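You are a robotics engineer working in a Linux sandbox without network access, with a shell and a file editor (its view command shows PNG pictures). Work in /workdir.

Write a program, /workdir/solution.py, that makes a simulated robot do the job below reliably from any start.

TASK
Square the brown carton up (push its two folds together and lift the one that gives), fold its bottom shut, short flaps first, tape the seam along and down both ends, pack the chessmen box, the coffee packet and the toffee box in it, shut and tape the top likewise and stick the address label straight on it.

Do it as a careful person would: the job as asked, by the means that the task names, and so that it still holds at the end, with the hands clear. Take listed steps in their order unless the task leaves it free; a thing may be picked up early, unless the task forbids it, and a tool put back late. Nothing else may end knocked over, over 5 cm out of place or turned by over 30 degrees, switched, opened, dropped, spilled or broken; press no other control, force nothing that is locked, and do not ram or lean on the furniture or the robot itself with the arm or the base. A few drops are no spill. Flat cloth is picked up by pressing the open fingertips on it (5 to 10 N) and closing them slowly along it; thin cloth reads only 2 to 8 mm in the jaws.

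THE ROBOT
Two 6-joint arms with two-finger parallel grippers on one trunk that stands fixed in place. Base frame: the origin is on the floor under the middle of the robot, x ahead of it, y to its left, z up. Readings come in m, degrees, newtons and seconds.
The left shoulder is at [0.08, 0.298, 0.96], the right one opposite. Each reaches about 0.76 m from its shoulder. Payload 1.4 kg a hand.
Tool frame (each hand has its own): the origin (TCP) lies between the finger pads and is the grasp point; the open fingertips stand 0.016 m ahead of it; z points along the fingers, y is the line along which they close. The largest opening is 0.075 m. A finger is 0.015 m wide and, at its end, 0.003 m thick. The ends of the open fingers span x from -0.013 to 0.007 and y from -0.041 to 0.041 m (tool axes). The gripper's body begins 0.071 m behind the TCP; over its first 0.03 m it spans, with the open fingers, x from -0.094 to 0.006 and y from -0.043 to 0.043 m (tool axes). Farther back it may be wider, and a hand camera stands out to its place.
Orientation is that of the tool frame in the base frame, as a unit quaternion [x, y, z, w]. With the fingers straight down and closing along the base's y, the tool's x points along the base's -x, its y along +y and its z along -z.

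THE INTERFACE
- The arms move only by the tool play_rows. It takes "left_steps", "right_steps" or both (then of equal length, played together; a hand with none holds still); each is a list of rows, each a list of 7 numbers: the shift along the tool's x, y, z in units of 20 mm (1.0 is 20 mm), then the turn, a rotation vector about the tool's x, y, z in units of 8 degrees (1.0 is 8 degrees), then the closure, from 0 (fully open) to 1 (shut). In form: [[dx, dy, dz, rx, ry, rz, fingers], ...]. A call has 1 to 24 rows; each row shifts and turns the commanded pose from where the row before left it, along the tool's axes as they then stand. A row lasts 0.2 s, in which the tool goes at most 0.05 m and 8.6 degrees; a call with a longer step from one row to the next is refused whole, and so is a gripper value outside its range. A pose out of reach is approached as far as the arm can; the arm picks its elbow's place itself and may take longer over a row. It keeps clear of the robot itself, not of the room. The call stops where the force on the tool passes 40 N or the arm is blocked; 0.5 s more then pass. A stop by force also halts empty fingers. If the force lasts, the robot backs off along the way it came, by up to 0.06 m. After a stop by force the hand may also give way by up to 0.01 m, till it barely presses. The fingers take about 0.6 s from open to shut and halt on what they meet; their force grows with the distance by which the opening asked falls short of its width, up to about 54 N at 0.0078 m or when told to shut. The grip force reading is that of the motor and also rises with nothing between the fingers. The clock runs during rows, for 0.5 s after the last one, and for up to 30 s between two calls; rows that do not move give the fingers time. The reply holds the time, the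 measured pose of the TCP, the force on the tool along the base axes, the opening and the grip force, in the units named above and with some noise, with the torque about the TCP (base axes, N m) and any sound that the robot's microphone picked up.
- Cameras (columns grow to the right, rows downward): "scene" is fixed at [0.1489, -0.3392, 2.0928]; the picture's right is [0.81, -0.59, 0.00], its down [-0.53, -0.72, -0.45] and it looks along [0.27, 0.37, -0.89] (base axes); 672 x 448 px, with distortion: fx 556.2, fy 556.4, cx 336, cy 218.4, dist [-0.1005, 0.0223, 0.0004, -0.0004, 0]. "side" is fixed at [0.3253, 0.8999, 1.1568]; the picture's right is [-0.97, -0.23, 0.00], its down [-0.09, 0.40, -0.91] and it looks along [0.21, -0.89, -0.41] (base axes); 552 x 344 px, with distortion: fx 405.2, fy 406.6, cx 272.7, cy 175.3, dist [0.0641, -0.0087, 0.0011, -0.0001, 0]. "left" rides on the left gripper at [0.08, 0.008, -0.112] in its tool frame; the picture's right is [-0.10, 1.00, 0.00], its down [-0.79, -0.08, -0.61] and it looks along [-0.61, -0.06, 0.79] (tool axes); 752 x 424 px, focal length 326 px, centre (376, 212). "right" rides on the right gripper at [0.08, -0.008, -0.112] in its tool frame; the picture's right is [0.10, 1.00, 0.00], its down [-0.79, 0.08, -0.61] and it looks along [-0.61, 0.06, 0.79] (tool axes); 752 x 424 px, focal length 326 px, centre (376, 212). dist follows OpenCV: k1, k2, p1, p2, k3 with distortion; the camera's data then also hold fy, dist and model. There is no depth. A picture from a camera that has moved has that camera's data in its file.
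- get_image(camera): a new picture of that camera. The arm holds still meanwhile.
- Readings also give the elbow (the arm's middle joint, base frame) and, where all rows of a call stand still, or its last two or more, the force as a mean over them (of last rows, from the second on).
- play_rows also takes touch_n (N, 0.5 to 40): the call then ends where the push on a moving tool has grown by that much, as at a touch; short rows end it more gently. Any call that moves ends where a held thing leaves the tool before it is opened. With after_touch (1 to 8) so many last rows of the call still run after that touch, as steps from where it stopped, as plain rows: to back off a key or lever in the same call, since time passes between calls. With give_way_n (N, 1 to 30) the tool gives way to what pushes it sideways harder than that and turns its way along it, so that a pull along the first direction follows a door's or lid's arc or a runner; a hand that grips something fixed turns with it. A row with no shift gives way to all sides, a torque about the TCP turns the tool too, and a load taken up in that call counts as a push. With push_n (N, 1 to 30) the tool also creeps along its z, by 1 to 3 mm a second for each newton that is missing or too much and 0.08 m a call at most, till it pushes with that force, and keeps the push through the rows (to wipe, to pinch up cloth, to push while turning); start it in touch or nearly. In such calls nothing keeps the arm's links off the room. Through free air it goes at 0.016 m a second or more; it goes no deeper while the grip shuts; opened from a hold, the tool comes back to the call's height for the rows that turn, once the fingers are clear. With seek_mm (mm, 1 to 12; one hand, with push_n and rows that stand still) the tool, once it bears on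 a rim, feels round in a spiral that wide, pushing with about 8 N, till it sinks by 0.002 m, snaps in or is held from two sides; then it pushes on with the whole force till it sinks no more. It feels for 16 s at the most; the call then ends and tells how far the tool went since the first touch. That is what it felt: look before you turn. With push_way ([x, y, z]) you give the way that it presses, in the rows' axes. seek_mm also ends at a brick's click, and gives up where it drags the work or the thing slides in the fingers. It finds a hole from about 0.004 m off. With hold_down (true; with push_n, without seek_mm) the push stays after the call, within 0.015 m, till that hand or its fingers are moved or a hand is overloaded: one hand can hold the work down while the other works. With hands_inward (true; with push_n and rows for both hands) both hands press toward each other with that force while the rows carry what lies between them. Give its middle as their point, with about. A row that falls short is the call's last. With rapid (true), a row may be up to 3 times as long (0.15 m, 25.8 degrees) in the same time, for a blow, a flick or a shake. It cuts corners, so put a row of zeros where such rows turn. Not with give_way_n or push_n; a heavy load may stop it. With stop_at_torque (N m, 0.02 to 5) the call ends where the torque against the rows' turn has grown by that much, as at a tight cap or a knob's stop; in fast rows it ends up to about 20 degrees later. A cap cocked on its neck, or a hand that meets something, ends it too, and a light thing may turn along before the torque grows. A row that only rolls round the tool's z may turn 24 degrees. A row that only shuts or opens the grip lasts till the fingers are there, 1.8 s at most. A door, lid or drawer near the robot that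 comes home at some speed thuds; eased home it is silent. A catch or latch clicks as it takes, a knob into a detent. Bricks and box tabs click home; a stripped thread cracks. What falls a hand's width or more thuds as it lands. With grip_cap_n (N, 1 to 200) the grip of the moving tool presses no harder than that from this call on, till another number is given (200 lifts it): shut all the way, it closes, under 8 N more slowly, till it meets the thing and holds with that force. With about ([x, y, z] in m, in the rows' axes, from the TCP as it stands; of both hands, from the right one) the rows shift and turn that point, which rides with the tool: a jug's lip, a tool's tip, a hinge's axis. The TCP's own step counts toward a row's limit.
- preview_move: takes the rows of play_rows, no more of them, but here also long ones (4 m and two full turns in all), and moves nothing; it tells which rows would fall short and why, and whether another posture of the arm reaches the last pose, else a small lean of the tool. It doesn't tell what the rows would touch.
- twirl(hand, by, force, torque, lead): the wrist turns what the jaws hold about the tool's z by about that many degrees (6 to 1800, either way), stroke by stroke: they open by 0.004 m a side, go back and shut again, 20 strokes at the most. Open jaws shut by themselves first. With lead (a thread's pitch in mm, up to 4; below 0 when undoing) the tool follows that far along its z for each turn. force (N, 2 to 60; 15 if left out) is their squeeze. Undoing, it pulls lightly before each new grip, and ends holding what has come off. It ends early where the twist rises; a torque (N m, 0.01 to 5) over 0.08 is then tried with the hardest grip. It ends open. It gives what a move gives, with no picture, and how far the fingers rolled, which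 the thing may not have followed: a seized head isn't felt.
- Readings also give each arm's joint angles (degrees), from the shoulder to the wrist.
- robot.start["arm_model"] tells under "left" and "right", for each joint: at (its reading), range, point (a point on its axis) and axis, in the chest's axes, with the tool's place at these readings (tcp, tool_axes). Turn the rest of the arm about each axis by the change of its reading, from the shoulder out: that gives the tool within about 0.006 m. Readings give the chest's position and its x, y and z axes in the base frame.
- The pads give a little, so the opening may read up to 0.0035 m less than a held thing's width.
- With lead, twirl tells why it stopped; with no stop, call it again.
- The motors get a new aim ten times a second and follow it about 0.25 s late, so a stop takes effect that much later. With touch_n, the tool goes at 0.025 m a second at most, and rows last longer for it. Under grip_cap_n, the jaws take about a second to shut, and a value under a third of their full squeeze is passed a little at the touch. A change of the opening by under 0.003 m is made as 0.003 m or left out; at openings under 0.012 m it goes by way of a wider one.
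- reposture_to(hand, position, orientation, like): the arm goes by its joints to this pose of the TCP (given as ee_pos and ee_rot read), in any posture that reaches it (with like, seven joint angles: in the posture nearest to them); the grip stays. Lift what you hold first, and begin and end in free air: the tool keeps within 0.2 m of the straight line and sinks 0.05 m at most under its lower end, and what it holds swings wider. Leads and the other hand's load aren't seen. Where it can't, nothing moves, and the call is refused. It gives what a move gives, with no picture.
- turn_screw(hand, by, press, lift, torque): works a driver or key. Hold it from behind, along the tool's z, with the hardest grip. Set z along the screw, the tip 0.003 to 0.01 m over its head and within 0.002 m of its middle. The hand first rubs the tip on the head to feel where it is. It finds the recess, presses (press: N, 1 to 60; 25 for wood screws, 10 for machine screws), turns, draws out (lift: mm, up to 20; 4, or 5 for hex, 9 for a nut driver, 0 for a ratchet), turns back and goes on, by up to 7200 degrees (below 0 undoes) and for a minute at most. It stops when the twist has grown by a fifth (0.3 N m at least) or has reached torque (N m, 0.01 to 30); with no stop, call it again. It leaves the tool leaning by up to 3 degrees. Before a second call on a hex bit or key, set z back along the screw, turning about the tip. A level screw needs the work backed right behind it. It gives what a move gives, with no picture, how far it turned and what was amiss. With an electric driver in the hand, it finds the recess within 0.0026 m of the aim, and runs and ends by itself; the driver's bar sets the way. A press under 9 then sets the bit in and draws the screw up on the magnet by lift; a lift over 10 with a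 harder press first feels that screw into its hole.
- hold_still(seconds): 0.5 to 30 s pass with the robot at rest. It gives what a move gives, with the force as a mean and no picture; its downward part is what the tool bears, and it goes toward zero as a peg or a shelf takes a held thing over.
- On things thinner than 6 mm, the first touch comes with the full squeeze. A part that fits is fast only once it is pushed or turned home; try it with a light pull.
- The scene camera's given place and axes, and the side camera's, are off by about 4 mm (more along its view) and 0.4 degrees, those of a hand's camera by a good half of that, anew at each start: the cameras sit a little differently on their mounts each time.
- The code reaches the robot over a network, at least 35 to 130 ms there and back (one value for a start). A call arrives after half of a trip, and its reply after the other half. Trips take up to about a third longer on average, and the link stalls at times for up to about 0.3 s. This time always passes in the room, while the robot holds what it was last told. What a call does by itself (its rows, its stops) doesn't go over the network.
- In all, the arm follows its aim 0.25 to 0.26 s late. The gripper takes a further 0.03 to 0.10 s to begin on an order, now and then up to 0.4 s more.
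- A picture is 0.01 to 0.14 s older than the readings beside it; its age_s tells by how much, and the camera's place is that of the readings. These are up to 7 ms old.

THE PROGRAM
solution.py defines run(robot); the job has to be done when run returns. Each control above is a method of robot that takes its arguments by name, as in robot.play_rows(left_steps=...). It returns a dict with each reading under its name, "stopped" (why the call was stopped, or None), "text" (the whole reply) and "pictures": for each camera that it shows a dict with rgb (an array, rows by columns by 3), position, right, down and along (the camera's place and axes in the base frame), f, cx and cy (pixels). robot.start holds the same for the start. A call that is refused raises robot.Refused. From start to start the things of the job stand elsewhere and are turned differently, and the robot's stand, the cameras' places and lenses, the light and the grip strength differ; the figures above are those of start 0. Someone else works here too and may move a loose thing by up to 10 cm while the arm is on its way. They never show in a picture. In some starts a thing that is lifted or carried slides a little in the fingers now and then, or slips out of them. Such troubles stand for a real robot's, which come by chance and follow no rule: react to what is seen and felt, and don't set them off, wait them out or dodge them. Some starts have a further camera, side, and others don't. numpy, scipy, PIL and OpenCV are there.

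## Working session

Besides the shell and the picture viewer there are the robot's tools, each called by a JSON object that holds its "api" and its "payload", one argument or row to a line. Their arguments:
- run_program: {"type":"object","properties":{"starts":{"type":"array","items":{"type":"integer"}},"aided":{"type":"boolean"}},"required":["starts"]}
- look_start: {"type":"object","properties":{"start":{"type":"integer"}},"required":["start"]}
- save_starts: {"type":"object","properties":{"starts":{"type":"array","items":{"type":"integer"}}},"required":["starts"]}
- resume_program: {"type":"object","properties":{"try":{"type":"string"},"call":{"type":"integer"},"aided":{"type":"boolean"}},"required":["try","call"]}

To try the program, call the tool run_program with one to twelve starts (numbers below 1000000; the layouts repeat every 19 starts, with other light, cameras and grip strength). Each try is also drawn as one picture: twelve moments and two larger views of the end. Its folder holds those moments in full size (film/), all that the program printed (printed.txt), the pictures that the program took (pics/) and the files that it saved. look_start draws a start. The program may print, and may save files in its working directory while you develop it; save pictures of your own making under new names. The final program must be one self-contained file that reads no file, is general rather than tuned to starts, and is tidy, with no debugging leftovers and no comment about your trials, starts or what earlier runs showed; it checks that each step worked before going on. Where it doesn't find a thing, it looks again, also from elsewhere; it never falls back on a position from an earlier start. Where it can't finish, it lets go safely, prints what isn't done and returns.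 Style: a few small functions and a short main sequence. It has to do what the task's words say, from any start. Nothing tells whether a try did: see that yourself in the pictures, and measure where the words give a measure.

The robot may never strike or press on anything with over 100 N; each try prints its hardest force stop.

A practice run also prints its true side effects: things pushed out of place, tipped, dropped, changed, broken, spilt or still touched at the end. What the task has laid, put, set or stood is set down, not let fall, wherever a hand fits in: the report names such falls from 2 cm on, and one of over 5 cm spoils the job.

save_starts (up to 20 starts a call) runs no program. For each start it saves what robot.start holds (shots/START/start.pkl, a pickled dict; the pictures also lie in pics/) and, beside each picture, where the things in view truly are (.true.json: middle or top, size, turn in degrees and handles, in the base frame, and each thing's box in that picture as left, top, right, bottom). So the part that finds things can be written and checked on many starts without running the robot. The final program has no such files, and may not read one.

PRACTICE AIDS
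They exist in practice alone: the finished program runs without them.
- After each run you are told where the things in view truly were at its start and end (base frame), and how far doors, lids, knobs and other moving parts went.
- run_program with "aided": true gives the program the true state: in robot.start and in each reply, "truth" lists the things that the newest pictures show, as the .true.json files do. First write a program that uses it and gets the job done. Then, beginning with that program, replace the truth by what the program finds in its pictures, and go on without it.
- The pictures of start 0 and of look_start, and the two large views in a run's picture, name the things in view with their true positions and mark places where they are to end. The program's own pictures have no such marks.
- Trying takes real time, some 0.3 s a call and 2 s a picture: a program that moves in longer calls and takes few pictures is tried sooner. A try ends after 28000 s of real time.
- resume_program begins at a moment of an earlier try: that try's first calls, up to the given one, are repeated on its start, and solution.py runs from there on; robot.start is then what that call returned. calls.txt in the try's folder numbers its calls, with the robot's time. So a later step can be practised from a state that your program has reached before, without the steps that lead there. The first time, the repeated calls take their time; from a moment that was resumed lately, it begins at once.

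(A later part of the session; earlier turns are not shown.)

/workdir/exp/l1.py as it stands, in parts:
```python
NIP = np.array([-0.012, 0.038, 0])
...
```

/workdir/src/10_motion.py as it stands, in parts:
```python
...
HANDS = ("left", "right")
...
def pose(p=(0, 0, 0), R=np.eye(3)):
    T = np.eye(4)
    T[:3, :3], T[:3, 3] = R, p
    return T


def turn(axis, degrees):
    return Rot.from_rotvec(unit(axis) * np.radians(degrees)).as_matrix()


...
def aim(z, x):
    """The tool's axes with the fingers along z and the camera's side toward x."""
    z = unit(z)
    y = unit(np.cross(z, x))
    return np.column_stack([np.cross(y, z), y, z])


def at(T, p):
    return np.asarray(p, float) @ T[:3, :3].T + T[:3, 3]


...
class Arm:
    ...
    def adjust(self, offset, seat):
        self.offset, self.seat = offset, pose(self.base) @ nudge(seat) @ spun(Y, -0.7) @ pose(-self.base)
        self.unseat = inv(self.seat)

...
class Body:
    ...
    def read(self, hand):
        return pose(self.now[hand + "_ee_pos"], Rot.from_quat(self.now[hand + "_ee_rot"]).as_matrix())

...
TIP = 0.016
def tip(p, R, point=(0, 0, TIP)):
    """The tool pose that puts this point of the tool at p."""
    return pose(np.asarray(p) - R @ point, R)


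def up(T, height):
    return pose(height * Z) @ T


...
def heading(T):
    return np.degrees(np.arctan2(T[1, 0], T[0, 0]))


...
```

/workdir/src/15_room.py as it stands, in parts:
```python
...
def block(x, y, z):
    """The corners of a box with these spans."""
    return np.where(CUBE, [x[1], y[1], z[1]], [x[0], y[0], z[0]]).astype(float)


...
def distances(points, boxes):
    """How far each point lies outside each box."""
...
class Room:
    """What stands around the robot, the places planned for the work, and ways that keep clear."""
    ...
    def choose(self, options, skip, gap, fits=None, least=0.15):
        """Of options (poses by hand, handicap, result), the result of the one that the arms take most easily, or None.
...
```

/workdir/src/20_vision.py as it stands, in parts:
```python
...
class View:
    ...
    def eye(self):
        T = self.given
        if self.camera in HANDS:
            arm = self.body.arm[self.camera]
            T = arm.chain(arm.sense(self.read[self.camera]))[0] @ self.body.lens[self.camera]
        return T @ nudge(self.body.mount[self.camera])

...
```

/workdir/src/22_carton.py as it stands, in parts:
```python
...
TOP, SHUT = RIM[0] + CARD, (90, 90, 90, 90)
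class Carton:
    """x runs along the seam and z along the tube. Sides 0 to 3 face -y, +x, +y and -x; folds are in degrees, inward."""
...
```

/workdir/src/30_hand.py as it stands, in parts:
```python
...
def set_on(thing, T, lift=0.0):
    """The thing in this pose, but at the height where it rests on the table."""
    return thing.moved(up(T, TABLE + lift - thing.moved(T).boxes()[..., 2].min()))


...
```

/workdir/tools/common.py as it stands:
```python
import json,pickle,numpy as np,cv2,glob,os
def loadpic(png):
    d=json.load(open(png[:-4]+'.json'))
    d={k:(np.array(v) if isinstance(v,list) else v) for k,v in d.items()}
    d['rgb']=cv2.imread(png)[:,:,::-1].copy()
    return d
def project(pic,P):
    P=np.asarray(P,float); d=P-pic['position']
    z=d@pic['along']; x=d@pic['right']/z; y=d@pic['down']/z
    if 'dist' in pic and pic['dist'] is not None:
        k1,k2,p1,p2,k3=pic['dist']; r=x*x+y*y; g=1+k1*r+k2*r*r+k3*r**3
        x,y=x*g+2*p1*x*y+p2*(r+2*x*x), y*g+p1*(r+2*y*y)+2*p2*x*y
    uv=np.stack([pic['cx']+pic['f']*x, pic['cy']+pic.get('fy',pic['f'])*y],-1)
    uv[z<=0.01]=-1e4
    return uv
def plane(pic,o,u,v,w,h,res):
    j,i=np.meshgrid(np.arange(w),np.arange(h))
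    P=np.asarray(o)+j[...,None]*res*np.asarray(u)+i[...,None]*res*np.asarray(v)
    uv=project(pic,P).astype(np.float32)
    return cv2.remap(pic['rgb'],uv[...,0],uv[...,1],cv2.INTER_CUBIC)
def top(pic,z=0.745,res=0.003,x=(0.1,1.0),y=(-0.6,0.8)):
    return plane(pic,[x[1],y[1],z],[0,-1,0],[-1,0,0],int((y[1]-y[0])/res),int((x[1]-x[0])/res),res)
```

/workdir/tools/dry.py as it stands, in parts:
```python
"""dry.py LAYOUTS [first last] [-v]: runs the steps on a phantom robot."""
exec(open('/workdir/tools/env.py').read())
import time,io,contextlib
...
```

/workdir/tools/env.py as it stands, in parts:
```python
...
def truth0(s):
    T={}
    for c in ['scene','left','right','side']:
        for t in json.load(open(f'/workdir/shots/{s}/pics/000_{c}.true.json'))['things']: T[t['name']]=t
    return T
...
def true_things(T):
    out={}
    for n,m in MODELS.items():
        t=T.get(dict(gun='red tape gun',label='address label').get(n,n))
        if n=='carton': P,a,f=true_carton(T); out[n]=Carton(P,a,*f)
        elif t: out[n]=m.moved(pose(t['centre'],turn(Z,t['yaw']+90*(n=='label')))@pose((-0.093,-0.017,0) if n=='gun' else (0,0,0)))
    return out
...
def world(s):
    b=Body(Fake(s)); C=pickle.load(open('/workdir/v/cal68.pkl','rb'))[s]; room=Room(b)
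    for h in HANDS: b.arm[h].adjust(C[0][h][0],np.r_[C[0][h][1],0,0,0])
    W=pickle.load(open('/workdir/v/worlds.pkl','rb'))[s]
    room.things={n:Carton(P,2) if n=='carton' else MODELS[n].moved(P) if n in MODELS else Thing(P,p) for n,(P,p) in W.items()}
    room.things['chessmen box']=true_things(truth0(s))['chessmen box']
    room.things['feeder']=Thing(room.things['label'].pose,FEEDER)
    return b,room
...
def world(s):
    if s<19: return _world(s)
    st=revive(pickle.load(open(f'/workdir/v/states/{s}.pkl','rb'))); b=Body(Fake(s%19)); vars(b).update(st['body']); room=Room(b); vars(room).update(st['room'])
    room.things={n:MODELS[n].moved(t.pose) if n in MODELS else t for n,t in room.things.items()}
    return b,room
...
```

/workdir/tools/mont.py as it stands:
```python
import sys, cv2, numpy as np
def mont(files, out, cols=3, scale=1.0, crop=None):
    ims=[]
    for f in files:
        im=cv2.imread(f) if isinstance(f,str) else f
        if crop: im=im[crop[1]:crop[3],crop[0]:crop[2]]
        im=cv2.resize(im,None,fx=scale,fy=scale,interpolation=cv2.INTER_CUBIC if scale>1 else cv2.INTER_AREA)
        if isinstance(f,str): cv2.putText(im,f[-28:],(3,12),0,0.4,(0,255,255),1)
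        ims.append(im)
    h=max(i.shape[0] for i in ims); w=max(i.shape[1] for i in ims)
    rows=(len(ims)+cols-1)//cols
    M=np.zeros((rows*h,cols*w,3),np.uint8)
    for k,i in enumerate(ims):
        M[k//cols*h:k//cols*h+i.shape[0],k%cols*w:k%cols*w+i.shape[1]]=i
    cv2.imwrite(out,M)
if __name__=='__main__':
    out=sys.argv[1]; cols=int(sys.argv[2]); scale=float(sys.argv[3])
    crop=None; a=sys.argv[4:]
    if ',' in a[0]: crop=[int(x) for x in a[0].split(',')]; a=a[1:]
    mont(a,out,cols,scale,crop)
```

{"api": "run_program", "payload": {
  "starts": [57,64,67,71],
  "aided": true
}}

```text
start 57: the program ran to its end; ended at 246 s after 126 calls; force stops 0; side effects: none; picture: runs/082_start57/film.png
truly, at the start (base frame, m): brown carton middle [0.493, 0.303, 0.742], turned -106.0 degrees; chessmen box middle [0.646, -0.042, 0.761], turned -18.0 degrees; brown carton inside top [0.451, 0.316, 0.818], turned -106.0 degrees; coffee packet middle [0.642, -0.204, 0.76], turned 158.0 degrees; toffee box middle [0.681, 0.185, 0.757], turned -172.0 degrees; address label middle [0.438, -0.089, 0.815], turned -84.0 degrees; brown carton back bottom flap middle [0.366, 0.184, 0.751], turned to 0.0 degrees (shut 90.0, open 0.0); brown carton back wall middle [0.452, 0.159, 0.751], turned to 178.0 degrees (shut 90.0, open 0.0); brown carton right wall middle [0.442, 0.125, 0.744], turned to 2.0 degrees (shut 90.0, open 0.0); brown carton front bottom flap middle [0.408, 0.328, 0.742], turned to 0.0 degrees (shut 90.0, open 0.0); brown carton left bottom flap middle [0.421, 0.361, 0.748], turned to 0.0 degrees (shut 90.0, open 0.0); brown carton back top flap middle [0.537, 0.135, 0.751], turned to 0.0 degrees (shut 90.0, open 0.0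); brown carton left wall middle [0.503, 0.337, 0.748], turned to 2.0 degrees (shut 90.0, open 0.0); label feeder middle [0.464, -0.086, 0.777], turned -84.0 degrees; brown carton front top flap middle [0.579, 0.279, 0.742], turned to 0.0 degrees (shut 90.0, open 0.0); brown carton left top flap middle [0.585, 0.313, 0.748], turned to 0.0 degrees (shut 90.0, open 0.0)
truly, at the end (base frame, m): brown carton middle [0.493, 0.303, 0.742], turned -106.0 degrees; chessmen box middle [0.646, -0.042, 0.761], turned -18.0 degrees; brown carton inside top [0.451, 0.316, 0.818], turned -106.0 degrees; coffee packet middle [0.642, -0.204, 0.76], turned 158.0 degrees; toffee box middle [0.681, 0.185, 0.757], turned -172.0 degrees; address label middle [0.438, -0.088, 0.815], turned -84.0 degrees; label feeder middle [0.464, -0.086, 0.777], turned -84.0 degrees; brown carton right wall middle [0.442, 0.125, 0.744], turned to 2.0 degrees (shut 90.0, open 0.0); brown carton right top flap middle [0.524, 0.102, 0.744], turned to -0.0 degrees (shut 90.0, open 0.0); brown carton right bottom flap middle [0.36, 0.149, 0.744], turned to -0.0 degrees (shut 90.0, open 0.0); brown carton back wall middle [0.452, 0.159, 0.751], turned to 178.0 degrees (shut 90.0, open 0.0); brown carton back top flap middle [0.537, 0.135, 0.751], turned to 0.0 degrees (shut 90.0, open 0.0); brown carton back bottom flap middle [0.366, 0.184, 0.751], turned to 0.0 degrees (shut 90.0, open 0.0); brown carton front top flap middle [0.579, 0.279, 0.742], turned to 0.0 degrees (shut 90.0, open 0.0); brown carton front bottom flap middle [0.408, 0.328, 0.742], turned to 0.0 degrees (shut 90.0, open 0.0)
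truly, parts that move: brown carton back bottom flap turns from 90 (shut) to 0 (open) degrees: 0 at the start, 0 to 0 on the way, 0 at the end; brown carton back wall turns from 90 (shut) to 0 (open) degrees: 178 at the start, 178 to 178 on the way, 178 at the end; brown carton right wall turns from 90 (shut) to 0 (open) degrees: 2 at the start, 2 to 2 on the way, 2 at the end; brown carton front bottom flap turns from 90 (shut) to 0 (open) degrees: 0 at the start, 0 to 0 on the way, 0 at the end; brown carton left bottom flap turns from 90 (shut) to 0 (open) degrees: 0 at the start, 0 to 0 on the way, 0 at the end; brown carton back top flap turns from 90 (shut) to 0 (open) degrees: 0 at the start, 0 to 0 on the way, 0 at the end; brown carton left wall turns from 90 (shut) to 0 (open) degrees: 2 at the start, 2 to 2 on the way, 2 at the end; brown carton front top flap turns from 90 (shut) to 0 (open) degrees: 0 at the start, 0 to 0 on the way, 0 at the end

start 64: the program ran to its end; ended at 246 s after 125 calls; force stops 0; side effects: none; picture: runs/082_start64/film.png
truly, at the start (base frame, m): brown carton middle [0.311, 0.161, 0.742], turned -43.0 degrees; chessmen box middle [0.506, -0.302, 0.761], turned -9.0 degrees; brown carton inside top [0.28, 0.129, 0.818], turned -43.0 degrees; coffee packet middle [0.605, -0.117, 0.76], turned -26.0 degrees; toffee box middle [0.466, -0.136, 0.757], turned -14.0 degrees; address label middle [0.257, -0.204, 0.815], turned -85.0 degrees; label feeder middle [0.283, -0.202, 0.777], turned -85.0 degrees; brown carton left bottom flap middle [0.227, 0.123, 0.748], turned to 0.0 degrees (shut 90.0, open 0.0); brown carton front bottom flap middle [0.25, 0.096, 0.742], turned to 0.0 degrees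 (shut 90.0, open 0.0); brown carton right bottom flap middle [0.387, -0.028, 0.744], turned to -0.0 degrees (shut 90.0, open 0.0); brown carton back bottom flap middle [0.359, -0.006, 0.751], turned to 0.0 degrees (shut 90.0, open 0.0); brown carton left wall middle [0.285, 0.185, 0.748], turned to 2.0 degrees (shut 90.0, open 0.0); brown carton back wall middle [0.42, 0.058, 0.751], turned to 178.0 degrees (shut 90.0, open 0.0); brown carton left top flap middle [0.343, 0.247, 0.748], turned to 0.0 degrees (shut 90.0, open 0.0); brown carton front top flap middle [0.372, 0.226, 0.742], turned to 0.0 degrees (shut 90.0, open 0.0); brown carton back top flap middle [0.481, 0.123, 0.751], turned to 0.0 degrees (shut 90.0, open 0.0)
truly, at the end (base frame, m): brown carton middle [0.311, 0.161, 0.742], turned -43.0 degrees; chessmen box middle [0.506, -0.302, 0.761], turned -9.0 degrees; brown carton inside top [0.28, 0.129, 0.818], turned -43.0 degrees; coffee packet middle [0.605, -0.117, 0.76], turned -26.0 degrees; toffee box middle [0.466, -0.136, 0.757], turned -14.0 degrees; address label middle [0.256, -0.207, 0.815], turned -83.0 degrees; label feeder middle [0.281, -0.204, 0.777], turned -84.0 degrees; brown carton back bottom flap middle [0.359, -0.006, 0.751], turned to 0.0 degrees (shut 90.0, open 0.0); brown carton right bottom flap middle [0.387, -0.028, 0.744], turned to -0.0 degrees (shut 90.0, open 0.0); brown carton front bottom flap middle [0.25, 0.096, 0.742], turned to 0.0 degrees (shut 90.0, open 0.0); brown carton back wall middle [0.42, 0.058, 0.751], turned to 178.0 degrees (shut 90.0, open 0.0); brown carton right wall middle [0.445, 0.034, 0.744], turned to 2.0 degrees (shut 90.0, open 0.0); brown carton left bottom flap middle [0.227, 0.123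, 0.748], turned to 0.0 degrees (shut 90.0, open 0.0); brown carton left wall middle [0.285, 0.185, 0.748], turned to 2.0 degrees (shut 90.0, open 0.0); brown carton back top flap middle [0.481, 0.123, 0.751], turned to 0.0 degrees (shut 90.0, open 0.0)
truly, parts that move: brown carton left bottom flap turns from 90 (shut) to 0 (open) degrees: 0 at the start, 0 to 0 on the way, 0 at the end; brown carton front bottom flap turns from 90 (shut) to 0 (open) degrees: 0 at the start, 0 to 0 on the way, 0 at the end; brown carton right bottom flap turns from 90 (shut) to 0 (open) degrees: -0 at the start, -0 to -0 on the way, -0 at the end; brown carton back bottom flap turns from 90 (shut) to 0 (open) degrees: 0 at the start, 0 to 0 on the way, 0 at the end; brown carton left wall turns from 90 (shut) to 0 (open) degrees: 2 at the start, 2 to 2 on the way, 2 at the end; brown carton back wall turns from 90 (shut) to 0 (open) degrees: 178 at the start, 178 to 178 on the way, 178 at the end; brown carton left top flap turns from 90 (shut) to 0 (open) degrees: 0 at the start, 0 to 0 on the way, 0 at the end; brown carton front top flap turns from 90 (shut) to 0 (open) degrees: 0 at the start, 0 to 0 on the way, 0 at the end

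start 67: the program ran to its end; ended at 237 s after 125 calls; force stops 0; side effects: none; picture: runs/082_start67/film.png
truly, at the start (base frame, m): brown carton middle [0.387, 0.3, 0.742], turned -86.0 degrees; chessmen box middle [0.609, 0.174, 0.761], turned -97.0 degrees; brown carton inside top [0.342, 0.297, 0.818], turned -86.0 degrees; coffee packet middle [0.342, -0.224, 0.76], turned 165.0 degrees; toffee box middle [0.606, -0.026, 0.757], turned -44.0 degrees; address label middle [0.446, -0.039, 0.815], turned -87.0 degrees; brown carton left bottom flap middle [0.3, 0.329, 0.748], turned to 0.0 degrees (shut 90.0, open 0.0); brown carton front bottom flap middle [0.298, 0.294, 0.742], turned to 0.0 degrees (shut 90.0, open 0.0); brown carton left wall middle [0.384, 0.335, 0.748], turned to 2.0 degrees (shut 90.0, open 0.0); brown carton back bottom flap middle [0.31, 0.144, 0.751], turned to 0.0 degrees (shut 90.0, open 0.0); brown carton back wall middle [0.398, 0.151, 0.751], turned to 178.0 degrees (shut 90.0, open 0.0); brown carton left top flap middle [0.469, 0.342, 0.748], turned to 0.0 degrees (shut 90.0, open 0.0); brown carton front top flap middle [0.475, 0.307, 0.742], turned to 0.0 degrees (shut 90.0, open 0.0); brown carton back top flap middle [0.487, 0.158, 0.751], turned to 0.0 degrees (shut 90.0, open 0.0); label feeder middle [0.471, -0.037, 0.777], turned -87.0 degrees
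truly, at the end (base frame, m): brown carton middle [0.387, 0.3, 0.742], turned -86.0 degrees; chessmen box middle [0.609, 0.174, 0.761], turned -97.0 degrees; brown carton inside top [0.342, 0.297, 0.818], turned -86.0 degrees; coffee packet middle [0.342, -0.224, 0.76], turned 165.0 degrees; toffee box middle [0.606, -0.026, 0.757], turned -44.0 degrees; address label middle [0.446, -0.038, 0.815], turned -87.0 degrees; label feeder middle [0.471, -0.037, 0.777], turned -87.0 degrees; brown carton right wall middle [0.401, 0.116, 0.744], turned to 2.0 degrees (shut 90.0, open 0.0); brown carton back wall middle [0.398, 0.151, 0.751], turned to 178.0 degrees (shut 90.0, open 0.0); brown carton right bottom flap middle [0.316, 0.109, 0.744], turned to -0.0 degrees (shut 90.0, open 0.0); brown carton back top flap middle [0.487, 0.158, 0.751], turned to 0.0 degrees (shut 90.0, open 0.0); brown carton back bottom flap middle [0.31, 0.144, 0.751], turned to 0.0 degrees (shut 90.0, open 0.0); brown carton front top flap middle [0.475, 0.307, 0.742], turned to 0.0 degrees (shut 90.0, open 0.0); brown carton front bottom flap middle [0.298, 0.294, 0.742], turned to 0.0 degrees (shut 90.0, open 0.0); brown carton left wall middle [0.384, 0.335, 0.748], turned to 2.0 degrees (shut 90.0, open 0.0); brown carton left top flap middle [0.469, 0.342, 0.748], turned to 0.0 degrees (shut 90.0, open 0.0)
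truly, parts that move: brown carton left bottom flap turns from 90 (shut) to 0 (open) degrees: 0 at the start, 0 to 0 on the way, 0 at the end; brown carton front bottom flap turns from 90 (shut) to 0 (open) degrees: 0 at the start, 0 to 0 on the way, 0 at the end; brown carton left wall turns from 90 (shut) to 0 (open) degrees: 2 at the start, 2 to 2 on the way, 2 at the end; brown carton back bottom flap turns from 90 (shut) to 0 (open) degrees: 0 at the start, 0 to 0 on the way, 0 at the end; brown carton back wall turns from 90 (shut) to 0 (open) degrees: 178 at the start, 178 to 178 on the way, 178 at the end; brown carton left top flap turns from 90 (shut) to 0 (open) degrees: 0 at the start, 0 to 0 on the way, 0 at the end; brown carton front top flap turns from 90 (shut) to 0 (open) degrees: 0 at the start, 0 to 0 on the way, 0 at the end; brown carton back top flap turns from 90 (shut) to 0 (open) degrees: 0 at the start, 0 to 0 on the way, 0 at the end

start 71: the program ran to its end; ended at 197 s after 83 calls; force stops 1, the hardest at 40 N; side effects: none; picture: runs/082_start71/film.png
truly, at the start (base frame, m): brown carton middle [0.356, 0.195, 0.742], turned -103.0 degrees; chessmen box middle [0.469, -0.153, 0.761], turned 91.0 degrees; brown carton inside top [0.313, 0.205, 0.818], turned -103.0 degrees; coffee packet middle [0.48, -0.323, 0.76], turned 38.0 degrees; toffee box middle [0.509, 0.021, 0.757], turned -3.0 degrees; address label middle [0.23, -0.177, 0.815], turned -94.0 degrees; brown carton left wall middle [0.364, 0.229, 0.748], turned to 2.0 degrees (shut 90.0, open 0.0); brown carton left bottom flap middle [0.282, 0.249, 0.748], turned to 0.0 degrees (shut 90.0, open 0.0); brown carton front bottom flap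 middle [0.27, 0.215, 0.742], turned to 0.0 degrees (shut 90.0, open 0.0); brown carton left top flap middle [0.447, 0.21, 0.748], turned to 0.0 degrees (shut 90.0, open 0.0); brown carton front top flap middle [0.443, 0.175, 0.742], turned to 0.0 degrees (shut 90.0, open 0.0); brown carton back wall middle [0.322, 0.049, 0.751], turned to 178.0 degrees (shut 90.0, open 0.0); brown carton back bottom flap middle [0.236, 0.07, 0.751], turned to 0.0 degrees (shut 90.0, open 0.0); brown carton back top flap middle [0.408, 0.029, 0.751], turned to 0.0 degrees (shut 90.0, open 0.0); brown carton right wall middle [0.314, 0.015, 0.744], turned to 2.0 degrees (shut 90.0, open 0.0); brown carton right bottom flap middle [0.231, 0.034, 0.744], turned to -0.0 degrees (shut 90.0, open 0.0)
truly, at the end (base frame, m): brown carton middle [0.356, 0.195, 0.742], turned -103.0 degrees; chessmen box middle [0.469, -0.153, 0.761], turned 91.0 degrees; brown carton inside top [0.313, 0.205, 0.818], turned -103.0 degrees; coffee packet middle [0.48, -0.323, 0.76], turned 38.0 degrees; toffee box middle [0.509, 0.021, 0.757], turned -3.0 degrees; address label middle [0.23, -0.176, 0.815], turned -94.0 degrees; label feeder middle [0.256, -0.178, 0.777], turned -94.0 degrees; brown carton right wall middle [0.314, 0.015, 0.744], turned to 2.0 degrees (shut 90.0, open 0.0); brown carton right bottom flap middle [0.231, 0.034, 0.744], turned to -0.0 degrees (shut 90.0, open 0.0); brown carton right top flap middle [0.397, -0.004, 0.744], turned to -0.0 degrees (shut 90.0, open 0.0); brown carton back wall middle [0.322, 0.049, 0.751], turned to 178.0 degrees (shut 90.0, open 0.0); brown carton back bottom flap middle [0.236, 0.07, 0.751], turned to 0.0 degrees (shut 90.0, open 0.0); brown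 carton back top flap middle [0.408, 0.029, 0.751], turned to 0.0 degrees (shut 90.0, open 0.0); red tape gun middle [0.357, 0.451, 0.769], turned 10.0 degrees; brown carton left bottom flap middle [0.282, 0.249, 0.748], turned to 0.0 degrees (shut 90.0, open 0.0); brown carton left wall middle [0.364, 0.229, 0.748], turned to 2.0 degrees (shut 90.0, open 0.0)
truly, parts that move: brown carton left wall turns from 90 (shut) to 0 (open) degrees: 2 at the start, 2 to 2 on the way, 2 at the end; brown carton left bottom flap turns from 90 (shut) to 0 (open) degrees: 0 at the start, 0 to 0 on the way, 0 at the end; brown carton front bottom flap turns from 90 (shut) to 0 (open) degrees: 0 at the start, 0 to 0 on the way, 0 at the end; brown carton left top flap turns from 90 (shut) to 0 (open) degrees: 0 at the start, 0 to 0 on the way, 0 at the end; brown carton front top flap turns from 90 (shut) to 0 (open) degrees: 0 at the start, 0 to 0 on the way, 0 at the end; brown carton back wall turns from 90 (shut) to 0 (open) degrees: 178 at the start, 178 to 178 on the way, 178 at the end; brown carton back bottom flap turns from 90 (shut) to 0 (open) degrees: 0 at the start, 0 to 0 on the way, 0 at the end; brown carton back top flap turns from 90 (shut) to 0 (open) degrees: 0 at the start, 0 to 0 on the way, 0 at the end
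```

```bash
cd /workdir; for d in runs/082*; do echo "## $d"; sed -n '/^start/,$p' $d/printed.txt | sed 's/  */ /g; s/#\([0-9]*\) \[0\.[^|]*|/#\1 |/' | cut -c1-150 | head -16; done
```

```text
## runs/082_start57
start 83 ([0.438, -0.089, 0.815], -84.0, 0, [0.076, 0.114, 0.0]) [ 1. -0. 0.] 0.075 [0.464, -0.086, 0.777]
['right', 'left'] 50
 dragged #89 | r [-3 -3 -1] 1d F=[-4 -4 6] o=0.0 
dragged 100 ([0.438, -0.088, 0.815], -84.0, 0, [0.076, 0.114, 0.0]) [1. 1. 1.] 0.075 [0.464, -0.086, 0.777]
wanted [ 0.4515 -0.0372 0.815 ] -83.90962476050144
 under #107 | l [-5 2 16] 3d F=[ 1 7 11] o=34.8 | r [-3 1 -1] 0d F=[-2 2 -1] o=75.0 
under 111 ([0.438, -0.088, 0.815], -84.0, 0, [0.076, 0.114, 0.0]) [ 1. 7. 11.] 0.0348 [0.464, -0.086, 0.777]
tipped 116 ([0.438, -0.088, 0.815], -84.0, 0, [0.076, 0.114, 0.0]) [-6. 4. 0.] 0.035 [0.464, -0.086, 0.777]
 pinched #117 | l [1 0 2] 0d F=[-5 3 0] o=0.0 | r [-3 1 -1] 0d F=[-2 1 0] o=75.0 
pinched 121 ([0.438, -0.088, 0.815], -84.0, 0, [0.076, 0.114, 0.0]) [-5. 3. 0.] 0.0 [0.464, -0.086, 0.777]
lifted 126 ([0.438, -0.088, 0.815], -84.0, 0, [0.076, 0.114, 0.0]) [-6. 4. -1.] 0.0 [0.464, -0.086, 0.777]
expected [ 0.4386 -0.1008 0.8929] -84.77628489497913
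 
## runs/082_start64
start 82 ([0.257, -0.204, 0.815], -85.0, 0, [0.076, 0.114, 0.0]) [1. 2. 1.] 0.0751 [0.283, -0.202, 0.777]
['right', 'left'] 30
 dragged #88 | r [-1 -4 1] 1d F=[-1 -8 16] o=0.0 
dragged 99 ([0.257, -0.204, 0.815], -85.0, 0, [0.076, 0.114, 0.0]) [ 0. 1. -0.] 0.0751 [0.283, -0.202, 0.777]
wanted [ 0.2722 -0.1528 0.815 ] -85.34747977488385
 under #106 | l [ 1 -4 16] 3d F=[-3 7 8] o=34.6 | r [-1 -1 2] 0d F=[-2 1 -1] o=75.1 
under 110 ([0.256, -0.207, 0.815], -83.0, 0, [0.076, 0.114, 0.0]) [-3. 7. 8.] 0.0346 [0.281, -0.204, 0.777]
tipped 115 ([0.256, -0.207, 0.815], -83.0, 0, [0.076, 0.114, 0.0]) [-0. 0. -2.] 0.0349 [0.281, -0.204, 0.777]
 pinched #116 | l [-1 -1 1] 0d F=[ 2 -2 -2] o=0.0 | r [-1 -1 2] 0d F=[-2 0 -1] o=75.1 
pinched 120 ([0.256, -0.207, 0.815], -83.0, 0, [0.076, 0.114, 0.0]) [ 2. -2. -2.] 0.0 [0.281, -0.204, 0.777]
lifted 125 ([0.256, -0.207, 0.815], -83.0, 0, [0.076, 0.114, 0.0]) [-0. -0. -2.] 0.0 [0.281, -0.204, 0.777]
expected [ 0.2568 -0.2106 0.8825] -85.3751475842482
 
## runs/082_start67
start 82 ([0.446, -0.039, 0.815], -87.0, 0, [0.076, 0.114, 0.0]) [0. 1. 1.] 0.0749 None
['right', 'left'] 50
 see #87 label met=0.90/1 [ 0.436 -0.037 0.815] yaw=3 err=[-10 2 0] 0.5
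 dragged #88 | r [-2 -7 -1] 1d F=[-4 -5 6] o=0.0 
 see #93 label met=0.86/5 [ 0.438 -0.038 0.815] yaw=3 err=[-8 0 0] 0.2
dragged 99 ([0.446, -0.038, 0.815], -87.0, 0, [0.076, 0.114, 0.0]) [-1. 0. -0.] 0.0749 [0.471, -0.037, 0.777]
wanted [0.4539 0.0126 0.815 ] -86.89301911478123
 see #105 label met=0.87/1 [ 0.437 -0.037 0.815] yaw=3 err=[-9 1 0] -0.2
 under #106 | l [-9 3 15] 4d F=[-1 6 11] o=34.7 | r [ 0 -1 3] 0d F=[-1 0 1] o=74.9 
under 110 ([0.446, -0.038, 0.815], -87.0, 0, [0.076, 0.114, 0.0]) [-1. 6. 11.] 0.0347 [0.471, -0.037, 0.777]
tipped 115 ([0.446, -0.038, 0.815], -87.0, 0, [0.076, 0.114, 0.0]) [-6. 2. -0.] 0.035 [0.471, -0.037, 0.777]
 pinched #116 | l [1 2 0] 0d F=[-1 0 0] o=0.0 | r [ 0 -1 3] 0d F=[-1 0 0] o=74.9 
pinched 120 ([0.446, -0.038, 0.815], -87.0, 0, [0.076, 0.114, 0.0]) [-1. 0. -0.] 0.0 [0.471, -0.037, 0.777]
lifted 125 ([0.446, -0.038, 0.815], -87.0, 0, [0.076, 0.114, 0.0]) [-8. 3. -1.] 0.0 [0.471, -0.037, 0.777]
expected [ 0.4384 -0.0512 0.8924] -87.26261396901253
 
## runs/082_start71
start 77 ([0.23, -0.177, 0.815], -94.0, 0, [0.076, 0.114, 0.0]) [1. 0. 0.] 0.075 [0.256, -0.178, 0.777]
['right', 'left'] 30
Traceback (most recent call last):
 File "solution.py", line 2095, in run
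 test(b, room)
 File "solution.py", line 2132, in test
 drag(b, room, "label", goal, {hands[0]: spot}, 4)
 File "solution.py", line 1051, in drag
 b.move(**{h: [w[0], Step(w[0], -force * Z)] + [Step(B, force * (0.5 * unit((B - A)[:3, 3] + 1e-4 * Z) - Z)) for A, B in zip(w, w[1:])]
 File "solution.py", line 238, in move
 self.play({h: t + t[-1:] * rest for h, t in tracks.items()})
 File "solution.py", line 223, in play
 raise Trouble(why)
<run_path>.Trouble: stopped in row 10 (right hand): the force on the tool passed its limit at 40 N (the readings are from after the stop); the command
```

```bash
cd /workdir && cat > /tmp/a.py <<'EOF'
exec(open('/workdir/tools/env.py').read())
b,room0=world(0)
for h in HANDS: b.arm[h].adjust(np.zeros(6),np.zeros(6))
def pin(T,s,az,pitch,depth=0.014,gap=0.0):
    return T@tip(NIP*(1,s,1),turn(Z,s*az)@turn(Y,pitch)@aim(X,-s*Y),(-0.016,s*gap/2,TIP-depth))
def ease(room,h,P,skip):
    room.ease=(0,0); room.choose([({h:P},0,1)],skip,0.022,least=0.01); return min(9,int(room.ease[0]*10))
AZ=range(-40,-121,-10)
print('az',list(AZ),' pitches 25 33 42 50')
for s in range(19):
    L=true_things(truth0(s)).get('label')
    if L is None: print(s,'?'); continue
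    room=Room(b); room.things=dict(table=room0.things['table'],carton=set_on(Carton(np.eye(4),90,SHUT,SHUT),pose((0.4,0.125,0),turn(Z,48))))
    print(f'{s:2d}',L.pose[:2,3].round(2),f'{heading(L.pose):3.0f}',*[h[0]+' '+' '.join(''.join(str(ease(room,h,[pin(L.pose,sg,az,p,d,0.02) for d in (0.014,-0.02)]+[up(pin(L.pose,sg,az,p,0),0.04)],())).replace('0','.') for az in AZ) for p in (25,33,42,50)) for h,sg in (('left',1),('right',-1))])
for x,y,yaw in ((0.4,0.125,48),(0.44,0.125,48),(0.4,0.125,25),(0.44,0.125,25),(0.4,0.125,0),(0.44,0.125,0),(0.4,0.125,-42)):
    C=set_on(Carton(np.eye(4),90,SHUT,SHUT),pose((x,y,0),turn(Z,yaw))); room.things['carton']=C
    print('lay',x,y,yaw,*[h[0]+' '+' '.join(''.join(str(ease(room,h,[pin(C.pose@pose((0,sg*0.028,TOP+z)),sg,az,p) for z in (0.085,0.03,0.005)],('fingers',))).replace('0','.') for az in AZ) for p in (15,27)) for h,sg in (('left',1),('right',-1))])
EOF
python3 /tmp/a.py; cat src/40_handle.py
```

```text
az [-40, -50, -60, -70, -80, -90, -100, -110, -120]  pitches 25 33 42 50
 0 [ 0.44 -0.09]   6 l ......... ......... ......... ........1 r 9999999.. 99999993. 99999999. 999999995
 1 [ 0.37 -0.31]   8 l .....9999 ....89996 .5999999. .499999.. r ...5..... .6994.... 999994... 99999952.
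 2 [ 0.31 -0.16]  -2 l .......99 .......99 ......999 599999999 r .......95 .......99 ......499 .42..9999
 3 [ 0.36 -0.28]   2 l .....9999 .....9999 367999995 29999999. r ....52... ....972.. 99999973. 999999985
 4 [ 0.26 -0.2 ]   0 l ......... ......... .....1... ....99999 r ......... ......... ......... ........9
 5 [ 0.31 -0.09]  -8 l ......... ......... ........5 995433579 r ........9 ........9 .......99 .26999999
 6 [ 0.36 -0.16]   0 l ......... ....1.256 869999999 799999999 r .....996. ....69995 369999999 899999999
 7 [ 0.26 -0.2 ]   5 l ......... ......... .....11.. .....9999 r ........2 ........4 ........9 .......99
 8 [ 0.44 -0.13]   8 l ........2 ........8 ....12159 124799999 r 999999... 9999996.. 99999993. 999999971
 9 [ 0.3  -0.26]   0 l .......99 .......99 ......599 ..9999999 r ......... .......41 ......596 .....9999
10 [ 0.45 -0.04]   3 l ......... ......... ......... ......... r 99999996. 99999999. 999999994 999999998
11 [ 0.46 -0.16]   0 l ......45. .....399. 16999999. 99999999. r 9999995.. 99999991. 99999997. 999999994
12 [ 0.4  -0.16]   0 l ........4 9.......8 94.489999 997999999 r .4999991. 59999997. 999999995 999999999
13 [ 0.26 -0.09]  11 l ......... ......... ......11. ......999 r ........8 ........9 .......89 ..39..199
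14 [ 0.23 -0.18]  -4 l ......... ......... ......... ......... r ......... ......... ......... .........
15 [ 0.43 -0.26]  -5 l 9999999.. 9999999.. 9999992.. 999996... r 999997... 9999994.. 99999993. 999999983
16 [ 0.36 -0.26]   0 l .....9999 ....69999 569999999 49999999. r .....6... ....6961. 969999962 999999997
17 [ 0.37 -0.08] -31 l ......... ......... ......... ......... r ........9 .......99 .65589999 .69999999
18 [ 0.39 -0.14]  32 l ......... ..2...5.1 ...799999 ...799999 r 9998..... 99995.... 999993... 9999983..
lay 0.4 0.125 48 l ......... ......483 r .54...... 4793.....
lay 0.44 0.125 48 l ......16. .52346983 r .53...... 479......
lay 0.4 0.125 25 l ......43. ...389983 r .59953... 479999...
lay 0.44 0.125 25 l ....9953. 235999983 r .59943... 479998...
lay 0.4 0.125 0 l .59435... 4799996.. r .5899995. 479999983
lay 0.44 0.125 0 l .59534... 4799993.. r .5999984. 479999983
lay 0.4 0.125 -42 l ......... 47....... r ......... ...599983


HOLD = on_flap(-0.03, 0.055, -52, -1)
TILT = 24


def low_way(room, carton, goal, hands):
    """Poses of the carton on a low way to the goal that clears the other things and along which the hands(pose) reach."""
    def clear(way):
        return min(distances((LATTICE @ carton.moved(T).boxes()).reshape(-1, 3), others).min() for T in way[1:-1]) / 0.025

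    others, options = np.concatenate([thing.solid() for name, thing in room.things.items() if name not in ("carton", "table")]), []
    for lift, x, y in product((0.025, 0.06, 0.095), (0, -0.03, 0.03), (0, 0.025, 0.05, -0.025)):
        way = [set_on(carton, pose(np.sin(np.pi * s) ** 0.5 * np.array([x, y, 0])) @ blend(carton.pose, goal, s), lift).pose for s in np.linspace(0, 1, 9)]
        options.append(({hand: [hands(T)[hand] for T in way] for hand in hands(goal)}, 4 * lift + 2 * np.hypot(x, y), way))
    way = room.choose(options, ("carton",), 0, clear, least=-9)
    print("   low way", next(k for k, o in enumerate(options) if o[2] is way), room.ease)  # dbg
    return way


def hold(b, room, hand="right", side=0, grip=HOLD):
    """Take the carton by an open flap."""
    b.closure[hand] = 0.4
    room.travel(hand, back(room.things["carton"].flap(side) @ grip, 0.06), keep=0.02, rest=1)
    T = confirm(b, room, "carton").flap(side) @ grip
    b.move(**{hand: [back(T, 0.05), T]}, speed=0.08)
    clamp(b, hand, CARD)
    check(b, room, "held")


def release(b, room, hand):
    let_go(b, room, hand, 0.035)
    b.move(**{hand: back(b.goal[hand].T, 0.06)}, rest=1)
    return find(b, room, "carton")


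def slide(b, room, goal, force):
    """Slide the carton to a pose by a fingertip of each hand on its upper face."""
    carton = room.things["carton"]
    top = np.r_[carton.pose[:2, 3], carton.boxes()[..., 2].max()]
    drag(b, room, "carton", goal, {hand: at(inv(carton.pose), top + y * Y) for hand, y in zip(HANDS, (0.075, -0.075))}, force)


def flap_grips(carton, goal):
    """Options for taking the carton all or part of the way to the goal by an open flap."""
    for share, hand, side, skew, facing in product((1, 0.5, 0.25), HANDS, np.flatnonzero(carton.over < 15), (52, 30, 10, -15), (-1, 1)):
        T, grip = blend(carton.pose, goal, share), on_flap(0.03 * facing * (1 - side % 2), 0.055, skew * facing, facing)
        poses = [back(c.flap(side) @ grip, d) for c in (carton, carton.moved(T)) for d in (0.06, 0)]
        yield {hand: poses}, 2 * (1 - share) + side % 2 / 3 + abs(skew - 45) / 200, (hand, side, grip, T)


def bring(b, room, place):
    """Slide the carton to a pose, by one of its flaps if a hand can take one."""
    for _ in range(4):
        carton = room.things["carton"] = room.things["carton"].renamed(place[:3, :3])
        goal = set_on(carton, place).pose
        if effort(goal, carton.pose) < 0.065:
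            return
        chosen = room.choose(flap_grips(carton, goal), ("carton",), 0.045)
        if not chosen:
            slide(b, room, goal, 5)
            continue
        hand, side, grip, T = chosen
        print("  bring", hand, side, carton, "->", T[:2, 3].round(3), room.ease)  # dbg
        rest(b, room, HANDS[hand == "left"])
        hold(b, room, hand, side, grip)
        room.things["carton"] = room.things["carton"].moved(T)
        end = room.things["carton"].flap(side) @ grip
        b.move(**{hand: pose(0.007 * unit((end - b.goal[hand].T)[:3, 3] * (1, 1, 0))) @ end}, speed=0.08)
        release(b, room, hand)
        rest(b, room, hand)


def scoop(lying):
    """The right hand's poses before and on the upper flap of the lying carton."""
    T = lying.flap(2, 0) @ pose(0.065 * Z) @ spun(X, TILT) @ pose(-0.065 * Z) @ HOLD
    return [back(T, 0.06), T]


def stand(b, room):
    """Lift the lying carton by its upper flap and stand it on its far end."""
    if room.things["carton"].stands():
        return
    room.things["carton"] = room.things["carton"].renamed(LYING)
    if not room.choose([({"right": scoop(room.things["carton"])}, 0, True)], ("carton",), 0.05, least=0.1):
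        bring(b, room, room.homes["carton"])
    b.closure["right"] = 0.35
    room.travel("right", scoop(room.things["carton"])[0], keep=0.015, rest=1)
    carton = confirm(b, room, "carton")
    edge = carton.flap(0, under=True) @ pose((0, -CARD, FLAP * (carton.under[0] < 45)))
    tipped = [edge @ spun(X, t) @ inv(edge) @ carton.pose for t in np.linspace(0, TILT, 4)]
    grip, goal = inv(carton.pose) @ carton.flap(2, 0) @ HOLD, set_on(carton, room.places["work"].pose @ spun(Z, 180))
    way = low_way(room, carton.moved(tipped[-1]), goal.pose, lambda T: {"right": T @ grip})
    b.move(right=scoop(carton), speed=0.06)
    b.grip("right", 0.8, 2)
    b.move(right=[tip(at(T @ grip, TIP * Z), b.goal["right"].T[:3, :3]) for T in tipped], speed=0.08)
    clamp(b, "right", CARD)
    room.things["carton"] = goal.renamed(room.places["work"].pose[:3, :3])
    b.move(right=[T @ grip for T in way], speed=0.1, spin=25)
    b.move(right=goal.pose @ grip, speed=0.04)
    check(b, room, "stood")
    release(b, room, "right")
    room.places.pop("flat", None)


def at_ends(T, force=0.0, away=0.0):
    """The left and the right fingertip on the end walls of a carton in this pose."""
    axle, end = np.array([0, 0.035, 0.008]), (LONG / 2 + CARD + 0.002 + away) * X
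    pivot = aim(Z, T[:3, 0]) @ turn(X, 40 * T[2, 2] - 15) @ leaning(0, 51) @ turn(Z, -35 * T[2, 2])
    return Step(T @ tip(axle + end, leaning(-90, 70, -26)), -force * T[:3, 0]), Step(tip(at(T, axle - end), pivot), force * T[:3, 0])


def lay(b, room):
    """Take the standing carton between both hands and roll it onto its side: the left one drives, the right one is the pivot."""
    if not room.things["carton"].stands():
        return
    bring(b, room, room.places["work"].pose)
    b.closure.update(left=1, right=1)
    for hand, step in zip(HANDS, at_ends(room.things["carton"].pose, away=0.025)):
        room.travel(hand, step.T, keep=0.02, rest=1)
    carton = confirm(b, room, "carton")
    goal = set_on(carton, room.places["lying"].pose @ spun(X, 90))
    way = low_way(room, carton, goal.pose, lambda T: {hand: step.T for hand, step in zip(HANDS, at_ends(T))})
    b.pair([at_ends(carton.pose, away=0.02), at_ends(carton.pose), at_ends(carton.pose, 10)], speed=0.04)
    check(b, room, "squeezed")
    room.things["carton"] = goal.renamed(LYING)
    room.homes["carton"] = room.things["carton"].pose
    b.pair([at_ends(T, 10) for T in way], speed=0.1, spin=30)
    check(b, room, "turned")
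    b.pair([at_ends(goal.pose, 10), at_ends(goal.pose), at_ends(goal.pose, away=0.025)], speed=0.04)
    rest(b, room, "left")
    find(b, room, "carton")
```

```bash
cd /workdir && cat > /tmp/a.py <<'EOF'
exec(open('/workdir/tools/env.py').read())
b,room0=world(0)
for h in HANDS: b.arm[h].adjust(np.zeros(6),np.zeros(6))
def RR(be,ro,al): return turn(Y,be)@turn(X,ro)@turn(Z,al)@aim(X,-Y)
def pin(T,R,depth=0.014,gap=0.0,x=0):
    return T@tip(NIP+x*X,R,(-0.016,gap/2,TIP-depth))
F=np.array([(-0.003-0.93*d+s*(0.01+0.93*d),k*(0.003+0.24*d),TIP-d) for d in np.arange(0,0.066,0.002) for s in (0,0.1,0.25,0.5,1) for k in (0,0.5,1)])
FB=np.array([block((-0.033,-0.02),(-0.048,0.048),(-0.005,0)),block((-0.025,0.085),(-0.06,0.06),(-0.075,0))])
G=np.array([(-0.003-0.93*d+x,0,TIP-d) for d in np.arange(0.0005,0.04,0.001) for x in np.arange(0.0005,0.01+0.93*d,0.001)])
def room_x(R):
    for x in np.arange(0.012,-0.02,-0.001):
        if min(distances(at(pin(np.eye(4),R,x=x),P),FB).min() for P in (F+0.003*Y,F*(1,-1,1)-0.01*Y))>0: return x
    return -0.02
def area(al,x):
    P=at(pin(np.eye(4),RR(0,0,al),x=x),G); return int(((P[:,0]>-0.057)&(P[:,1]<0.038)).sum())
for az,p in ((-110,42),(-110,50),(-115,57),(-95,42)):
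    R=turn(Z,az)@turn(Y,p)@aim(X,-Y); e=Rot.from_matrix(R@aim(X,-Y).T).as_euler('YXZ',degrees=True); x=room_x(R)
    print('old',az,p,e.round(),round(x*1000),area(e[2],x),area(e[2],0))
def ease(room,h,P,skip):
    room.ease=(0,0); room.choose([({h:P},0,1)],skip,0.022,least=0.01); return room.ease[0]
C=[(be,ro,al) for be in (0,10,20,30) for ro in (20,27,34,41) for al in range(-40,-121,-10)]
X_={c:room_x(RR(*c)) for c in C}
for be in (0,10,20,30): print('be',be,' | '.join(' '.join(f'{area(al,X_[be,ro,al]):3d}' for al in range(-40,-121,-10)) for ro in (20,27,34,41)))
for s in (0,1,2,4,5,7,9,10,13,14,17,18):
    L=true_things(truth0(s)).get('label')
    room=Room(b); room.things=dict(table=room0.things['table'],carton=set_on(Carton(np.eye(4),90,SHUT,SHUT),pose((0.42,0.22,0),turn(Z,20))))
    out=[]
    for ro in (20,27,34,41):
        ok=[(area(c[2],X_[c]),c) for c in C if c[1]==ro and ease(room,'left',[pin(L.pose,RR(*c),d,0.02,X_[c]-0.004) for d in (0.014,-0.02)]+[up(pin(L.pose,RR(*c),0),0.04)],())>0.4]
        out.append(max(ok) if ok else None)
    print(s,L.pose[:2,3].round(2),round(heading(L.pose)),*out)
EOF
python3 /tmp/a.py
```

```text
old -110 42 [ -17.   39. -116.] -1 33 39
old -110 50 [ -22.   46. -120.] 0 30 30
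old -115 57 [ -33.   49. -131.] -1 10 11
old -95 42 [ -4.  42. -97.] 3 118 81
be 0 476 421 364 297 227  91   8   0   0 | 464 421 364 297 227 147  37   0   0 | 452 421 364 309 227 147  37   1   0 | 452 421 364 309 227 161  54   1   0
be 10 487 421 364 297 210  91   3   0   0 | 452 421 364 309 227  91  12   0   0 | 452 429 371 309 227 133   8   0   0 | 464 421 371 317 227 147  37   0   0
be 20 487 421 364 309 193  66   3   0   0 | 452 421 364 297 193  55   0   0   0 | 452 429 371 309 193  91   0   0   0 | 464 429 371 317 244  78   8   0   0
be 30 496 421 364 309 210  66   0   0   0 | 452 421 357 297 159  55   0   0   0 | 452 429 364 297 193  28   0   0   0 | 464 429 371 309 176  78   0   0   0
0 [ 0.44 -0.09] 6 (496, (30, 20, -40)) (464, (0, 27, -40)) (452, (30, 34, -40)) (464, (30, 41, -40))
1 [ 0.37 -0.31] 8 (364, (30, 20, -60)) (421, (30, 27, -50)) (452, (30, 34, -40)) (464, (30, 41, -40))
2 [ 0.31 -0.16] -2 (421, (30, 20, -50)) (421, (30, 27, -50)) (429, (30, 34, -50)) (429, (30, 41, -50))
4 [ 0.26 -0.2 ] 0 (210, (30, 20, -80)) (193, (20, 27, -80)) (297, (30, 34, -70)) (317, (20, 41, -70))
5 [ 0.31 -0.09] -8 (421, (30, 20, -50)) (421, (30, 27, -50)) (429, (30, 34, -50)) (429, (30, 41, -50))
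7 [ 0.26 -0.2 ] 5 None (159, (30, 27, -80)) (193, (30, 34, -80)) (309, (30, 41, -70))
9 [ 0.3  -0.26] 0 (421, (30, 20, -50)) (421, (30, 27, -50)) (429, (30, 34, -50)) (429, (30, 41, -50))
10 [ 0.45 -0.04] 3 None (452, (30, 27, -40)) (452, (30, 34, -40)) (464, (30, 41, -40))
13 [ 0.26 -0.09] 11 None None None (176, (30, 41, -80))
14 [ 0.23 -0.18] -4 None None None None
17 [ 0.37 -0.08] -31 (496, (30, 20, -40)) (452, (30, 27, -40)) (452, (30, 34, -40)) (464, (30, 41, -40))
18 [ 0.39 -0.14] 32 (309, (20, 20, -70)) (297, (20, 27, -70)) (371, (20, 34, -60)) (371, (20, 41, -60))
```

```bash
cd /workdir && cat > /tmp/b.py <<'EOF'
exec(open('/tmp/a.py').read().split("for az,p in")[0])
M=np.diag([1,-1,1,1.])
def side(P,h): return P if h=='left' else M@P@M
def ease(room,h,P,skip):
    room.ease=(0,0); room.choose([({h:P},0,1)],skip,0.022,least=0.01); return room.ease[0]
C=[(be,ro,al) for be in (0,15,30,45,60) for ro in (0,10,20,30,40) for al in range(-10,-91,-10)]
X_={c:room_x(RR(*c)) for c in C}; I=np.eye(4)
pickle.dump(X_,open('/tmp/X_.pkl','wb'))
for s in (0,1,2,4,5,7,9,10,13,14,17,18):
  L=true_things(truth0(s)).get('label')
  for h,cp in (('left',pose((0.42,0.18,0),turn(Z,10))),('right',pose((0.4,0.125,0),turn(Z,48)))):
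    room=Room(b); room.things=dict(table=room0.things['table'],carton=set_on(Carton(np.eye(4),90,SHUT,SHUT),cp))
    out=[]
    for be in (0,15,30,45,60):
        row=''
        for al in range(-10,-91,-10):
            row+=next((str(ro//10) for ro in (0,10,20,30,40) if ease(room,h,[L.pose@side(P,h) for P in [pin(I,RR(be,ro,al),d,0.02,X_[be,ro,al]-0.004) for d in (0.014,-0.02)]+[up(pin(I,RR(be,ro,al),0),0.04)]],())>0.4),'.')
        out.append(row)
    print(f'{s:2d}',L.pose[:2,3].round(2),f'{heading(L.pose):3.0f}',h[0],*out)
for x,y,yaw in ((0.4,0.125,48),(0.44,0.125,48),(0.4,0.125,25),(0.44,0.125,25),(0.42,0.18,5)):
  Cn=room.things['carton']=set_on(Carton(np.eye(4),90,SHUT,SHUT),pose((x,y,0),turn(Z,yaw)))
  for h in HANDS:
    print('lay',x,y,yaw,h[0],*[''.join(next((str(ro//10) for ro in (0,10,20,30,40) if ease(room,h,[Cn.pose@side(pin(pose((0,0.02,TOP+z)),RR(be,ro,al)),h) for z in (0.085,0.04,0.012)],('fingers',))>0.4),'.') for al in range(-10,-91,-10)) for be in (0,15,30,45,60)])
EOF
python3 /tmp/b.py
```

```text
 0 [ 0.44 -0.09]   6 l ..4333333 121333333 321233333 332233334 33323334.
 0 [ 0.44 -0.09]   6 r ...422222 .32111222 00000012. 00000012. 00000001.
 1 [ 0.37 -0.31]   8 l ........2 .....4320 ...332222 ...444444 ....44...
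 1 [ 0.37 -0.31]   8 r ......34. .....234. 0000014.. 000000... 000000...
 2 [ 0.31 -0.16]  -2 l ......... ......443 ....11223 ..3322223 443333334
 2 [ 0.31 -0.16]  -2 r ......... .......43 ......322 ..4211113 22100002.
 4 [ 0.26 -0.2 ]   0 l ......... .......43 ......322 ....4333. ...4444..
 4 [ 0.26 -0.2 ]   0 r ......... ......... ........4 .......3. ....433..
 5 [ 0.31 -0.09]  -8 l ........4 ......443 ....14444 .22114444 33224444.
 5 [ 0.31 -0.09]  -8 r ......... ......443 ....43222 ..3332123 322211123
 7 [ 0.26 -0.2 ]   5 l ......... .......43 ......433 .....444. .....4...
 7 [ 0.26 -0.2 ]   5 r ......... ......... ........2 ......41. ....3221.
 9 [ 0.3  -0.26]   0 l ......... ......443 ....22222 ...433333 ..4444444
 9 [ 0.3  -0.26]   0 r ......... .......43 ......224 ....3002. 1000000..
10 [ 0.45 -0.04]   3 l ......... 44444.... 3344..... 2344..... 224......
10 [ 0.45 -0.04]   3 r ...432122 332211122 000000022 10000002. 10000002.
13 [ 0.26 -0.09]  11 l ......... ........4 .......44 ......44. .....44..
13 [ 0.26 -0.09]  11 r ......... ........3 ....44422 ...322212 ..311101.
14 [ 0.23 -0.18]  -4 l ......... ......... ......... ......... .........
14 [ 0.23 -0.18]  -4 r ......... ......... ......... ......... .........
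17 [ 0.37 -0.08] -31 l ......443 ...444333 .3333333. 2222322.. 012222...
17 [ 0.37 -0.08] -31 r ........4 ......433 ...344333 ..4433223 ..4433334
18 [ 0.39 -0.14]  32 l ........4 .....3333 ......444 ......... .........
18 [ 0.39 -0.14]  32 r ..233234. .101113.. 0000004.. 000000... 000000...
lay 0.4 0.125 48 l ....44444 ....34443 ....44433 ....4433. ....444..
lay 0.4 0.125 48 r ....322.. ..4321... 000001... 000000... 00000....
lay 0.44 0.125 48 l ....33332 ...323322 ...432222 ...44333. ....444..
lay 0.44 0.125 48 r ....32... ..432.... 00000.... 00000.... 0000.....
lay 0.4 0.125 25 l ......432 ..4443221 323332211 43222211. 33221111.
lay 0.4 0.125 25 r ....31122 ..4321022 00000002. 00000002. 0000000..
lay 0.44 0.125 25 l ....43221 ..4322211 321211111 32211111. 32211111.
lay 0.44 0.125 25 r ....31022 ..432102. 00000002. 0000000.. 0000000..
lay 0.42 0.18 5 l ....31222 ..4321223 32100011. 00000011. 0000000..
lay 0.42 0.18 5 r ....31110 ..4321000 211000011 222111122 32222222.
```

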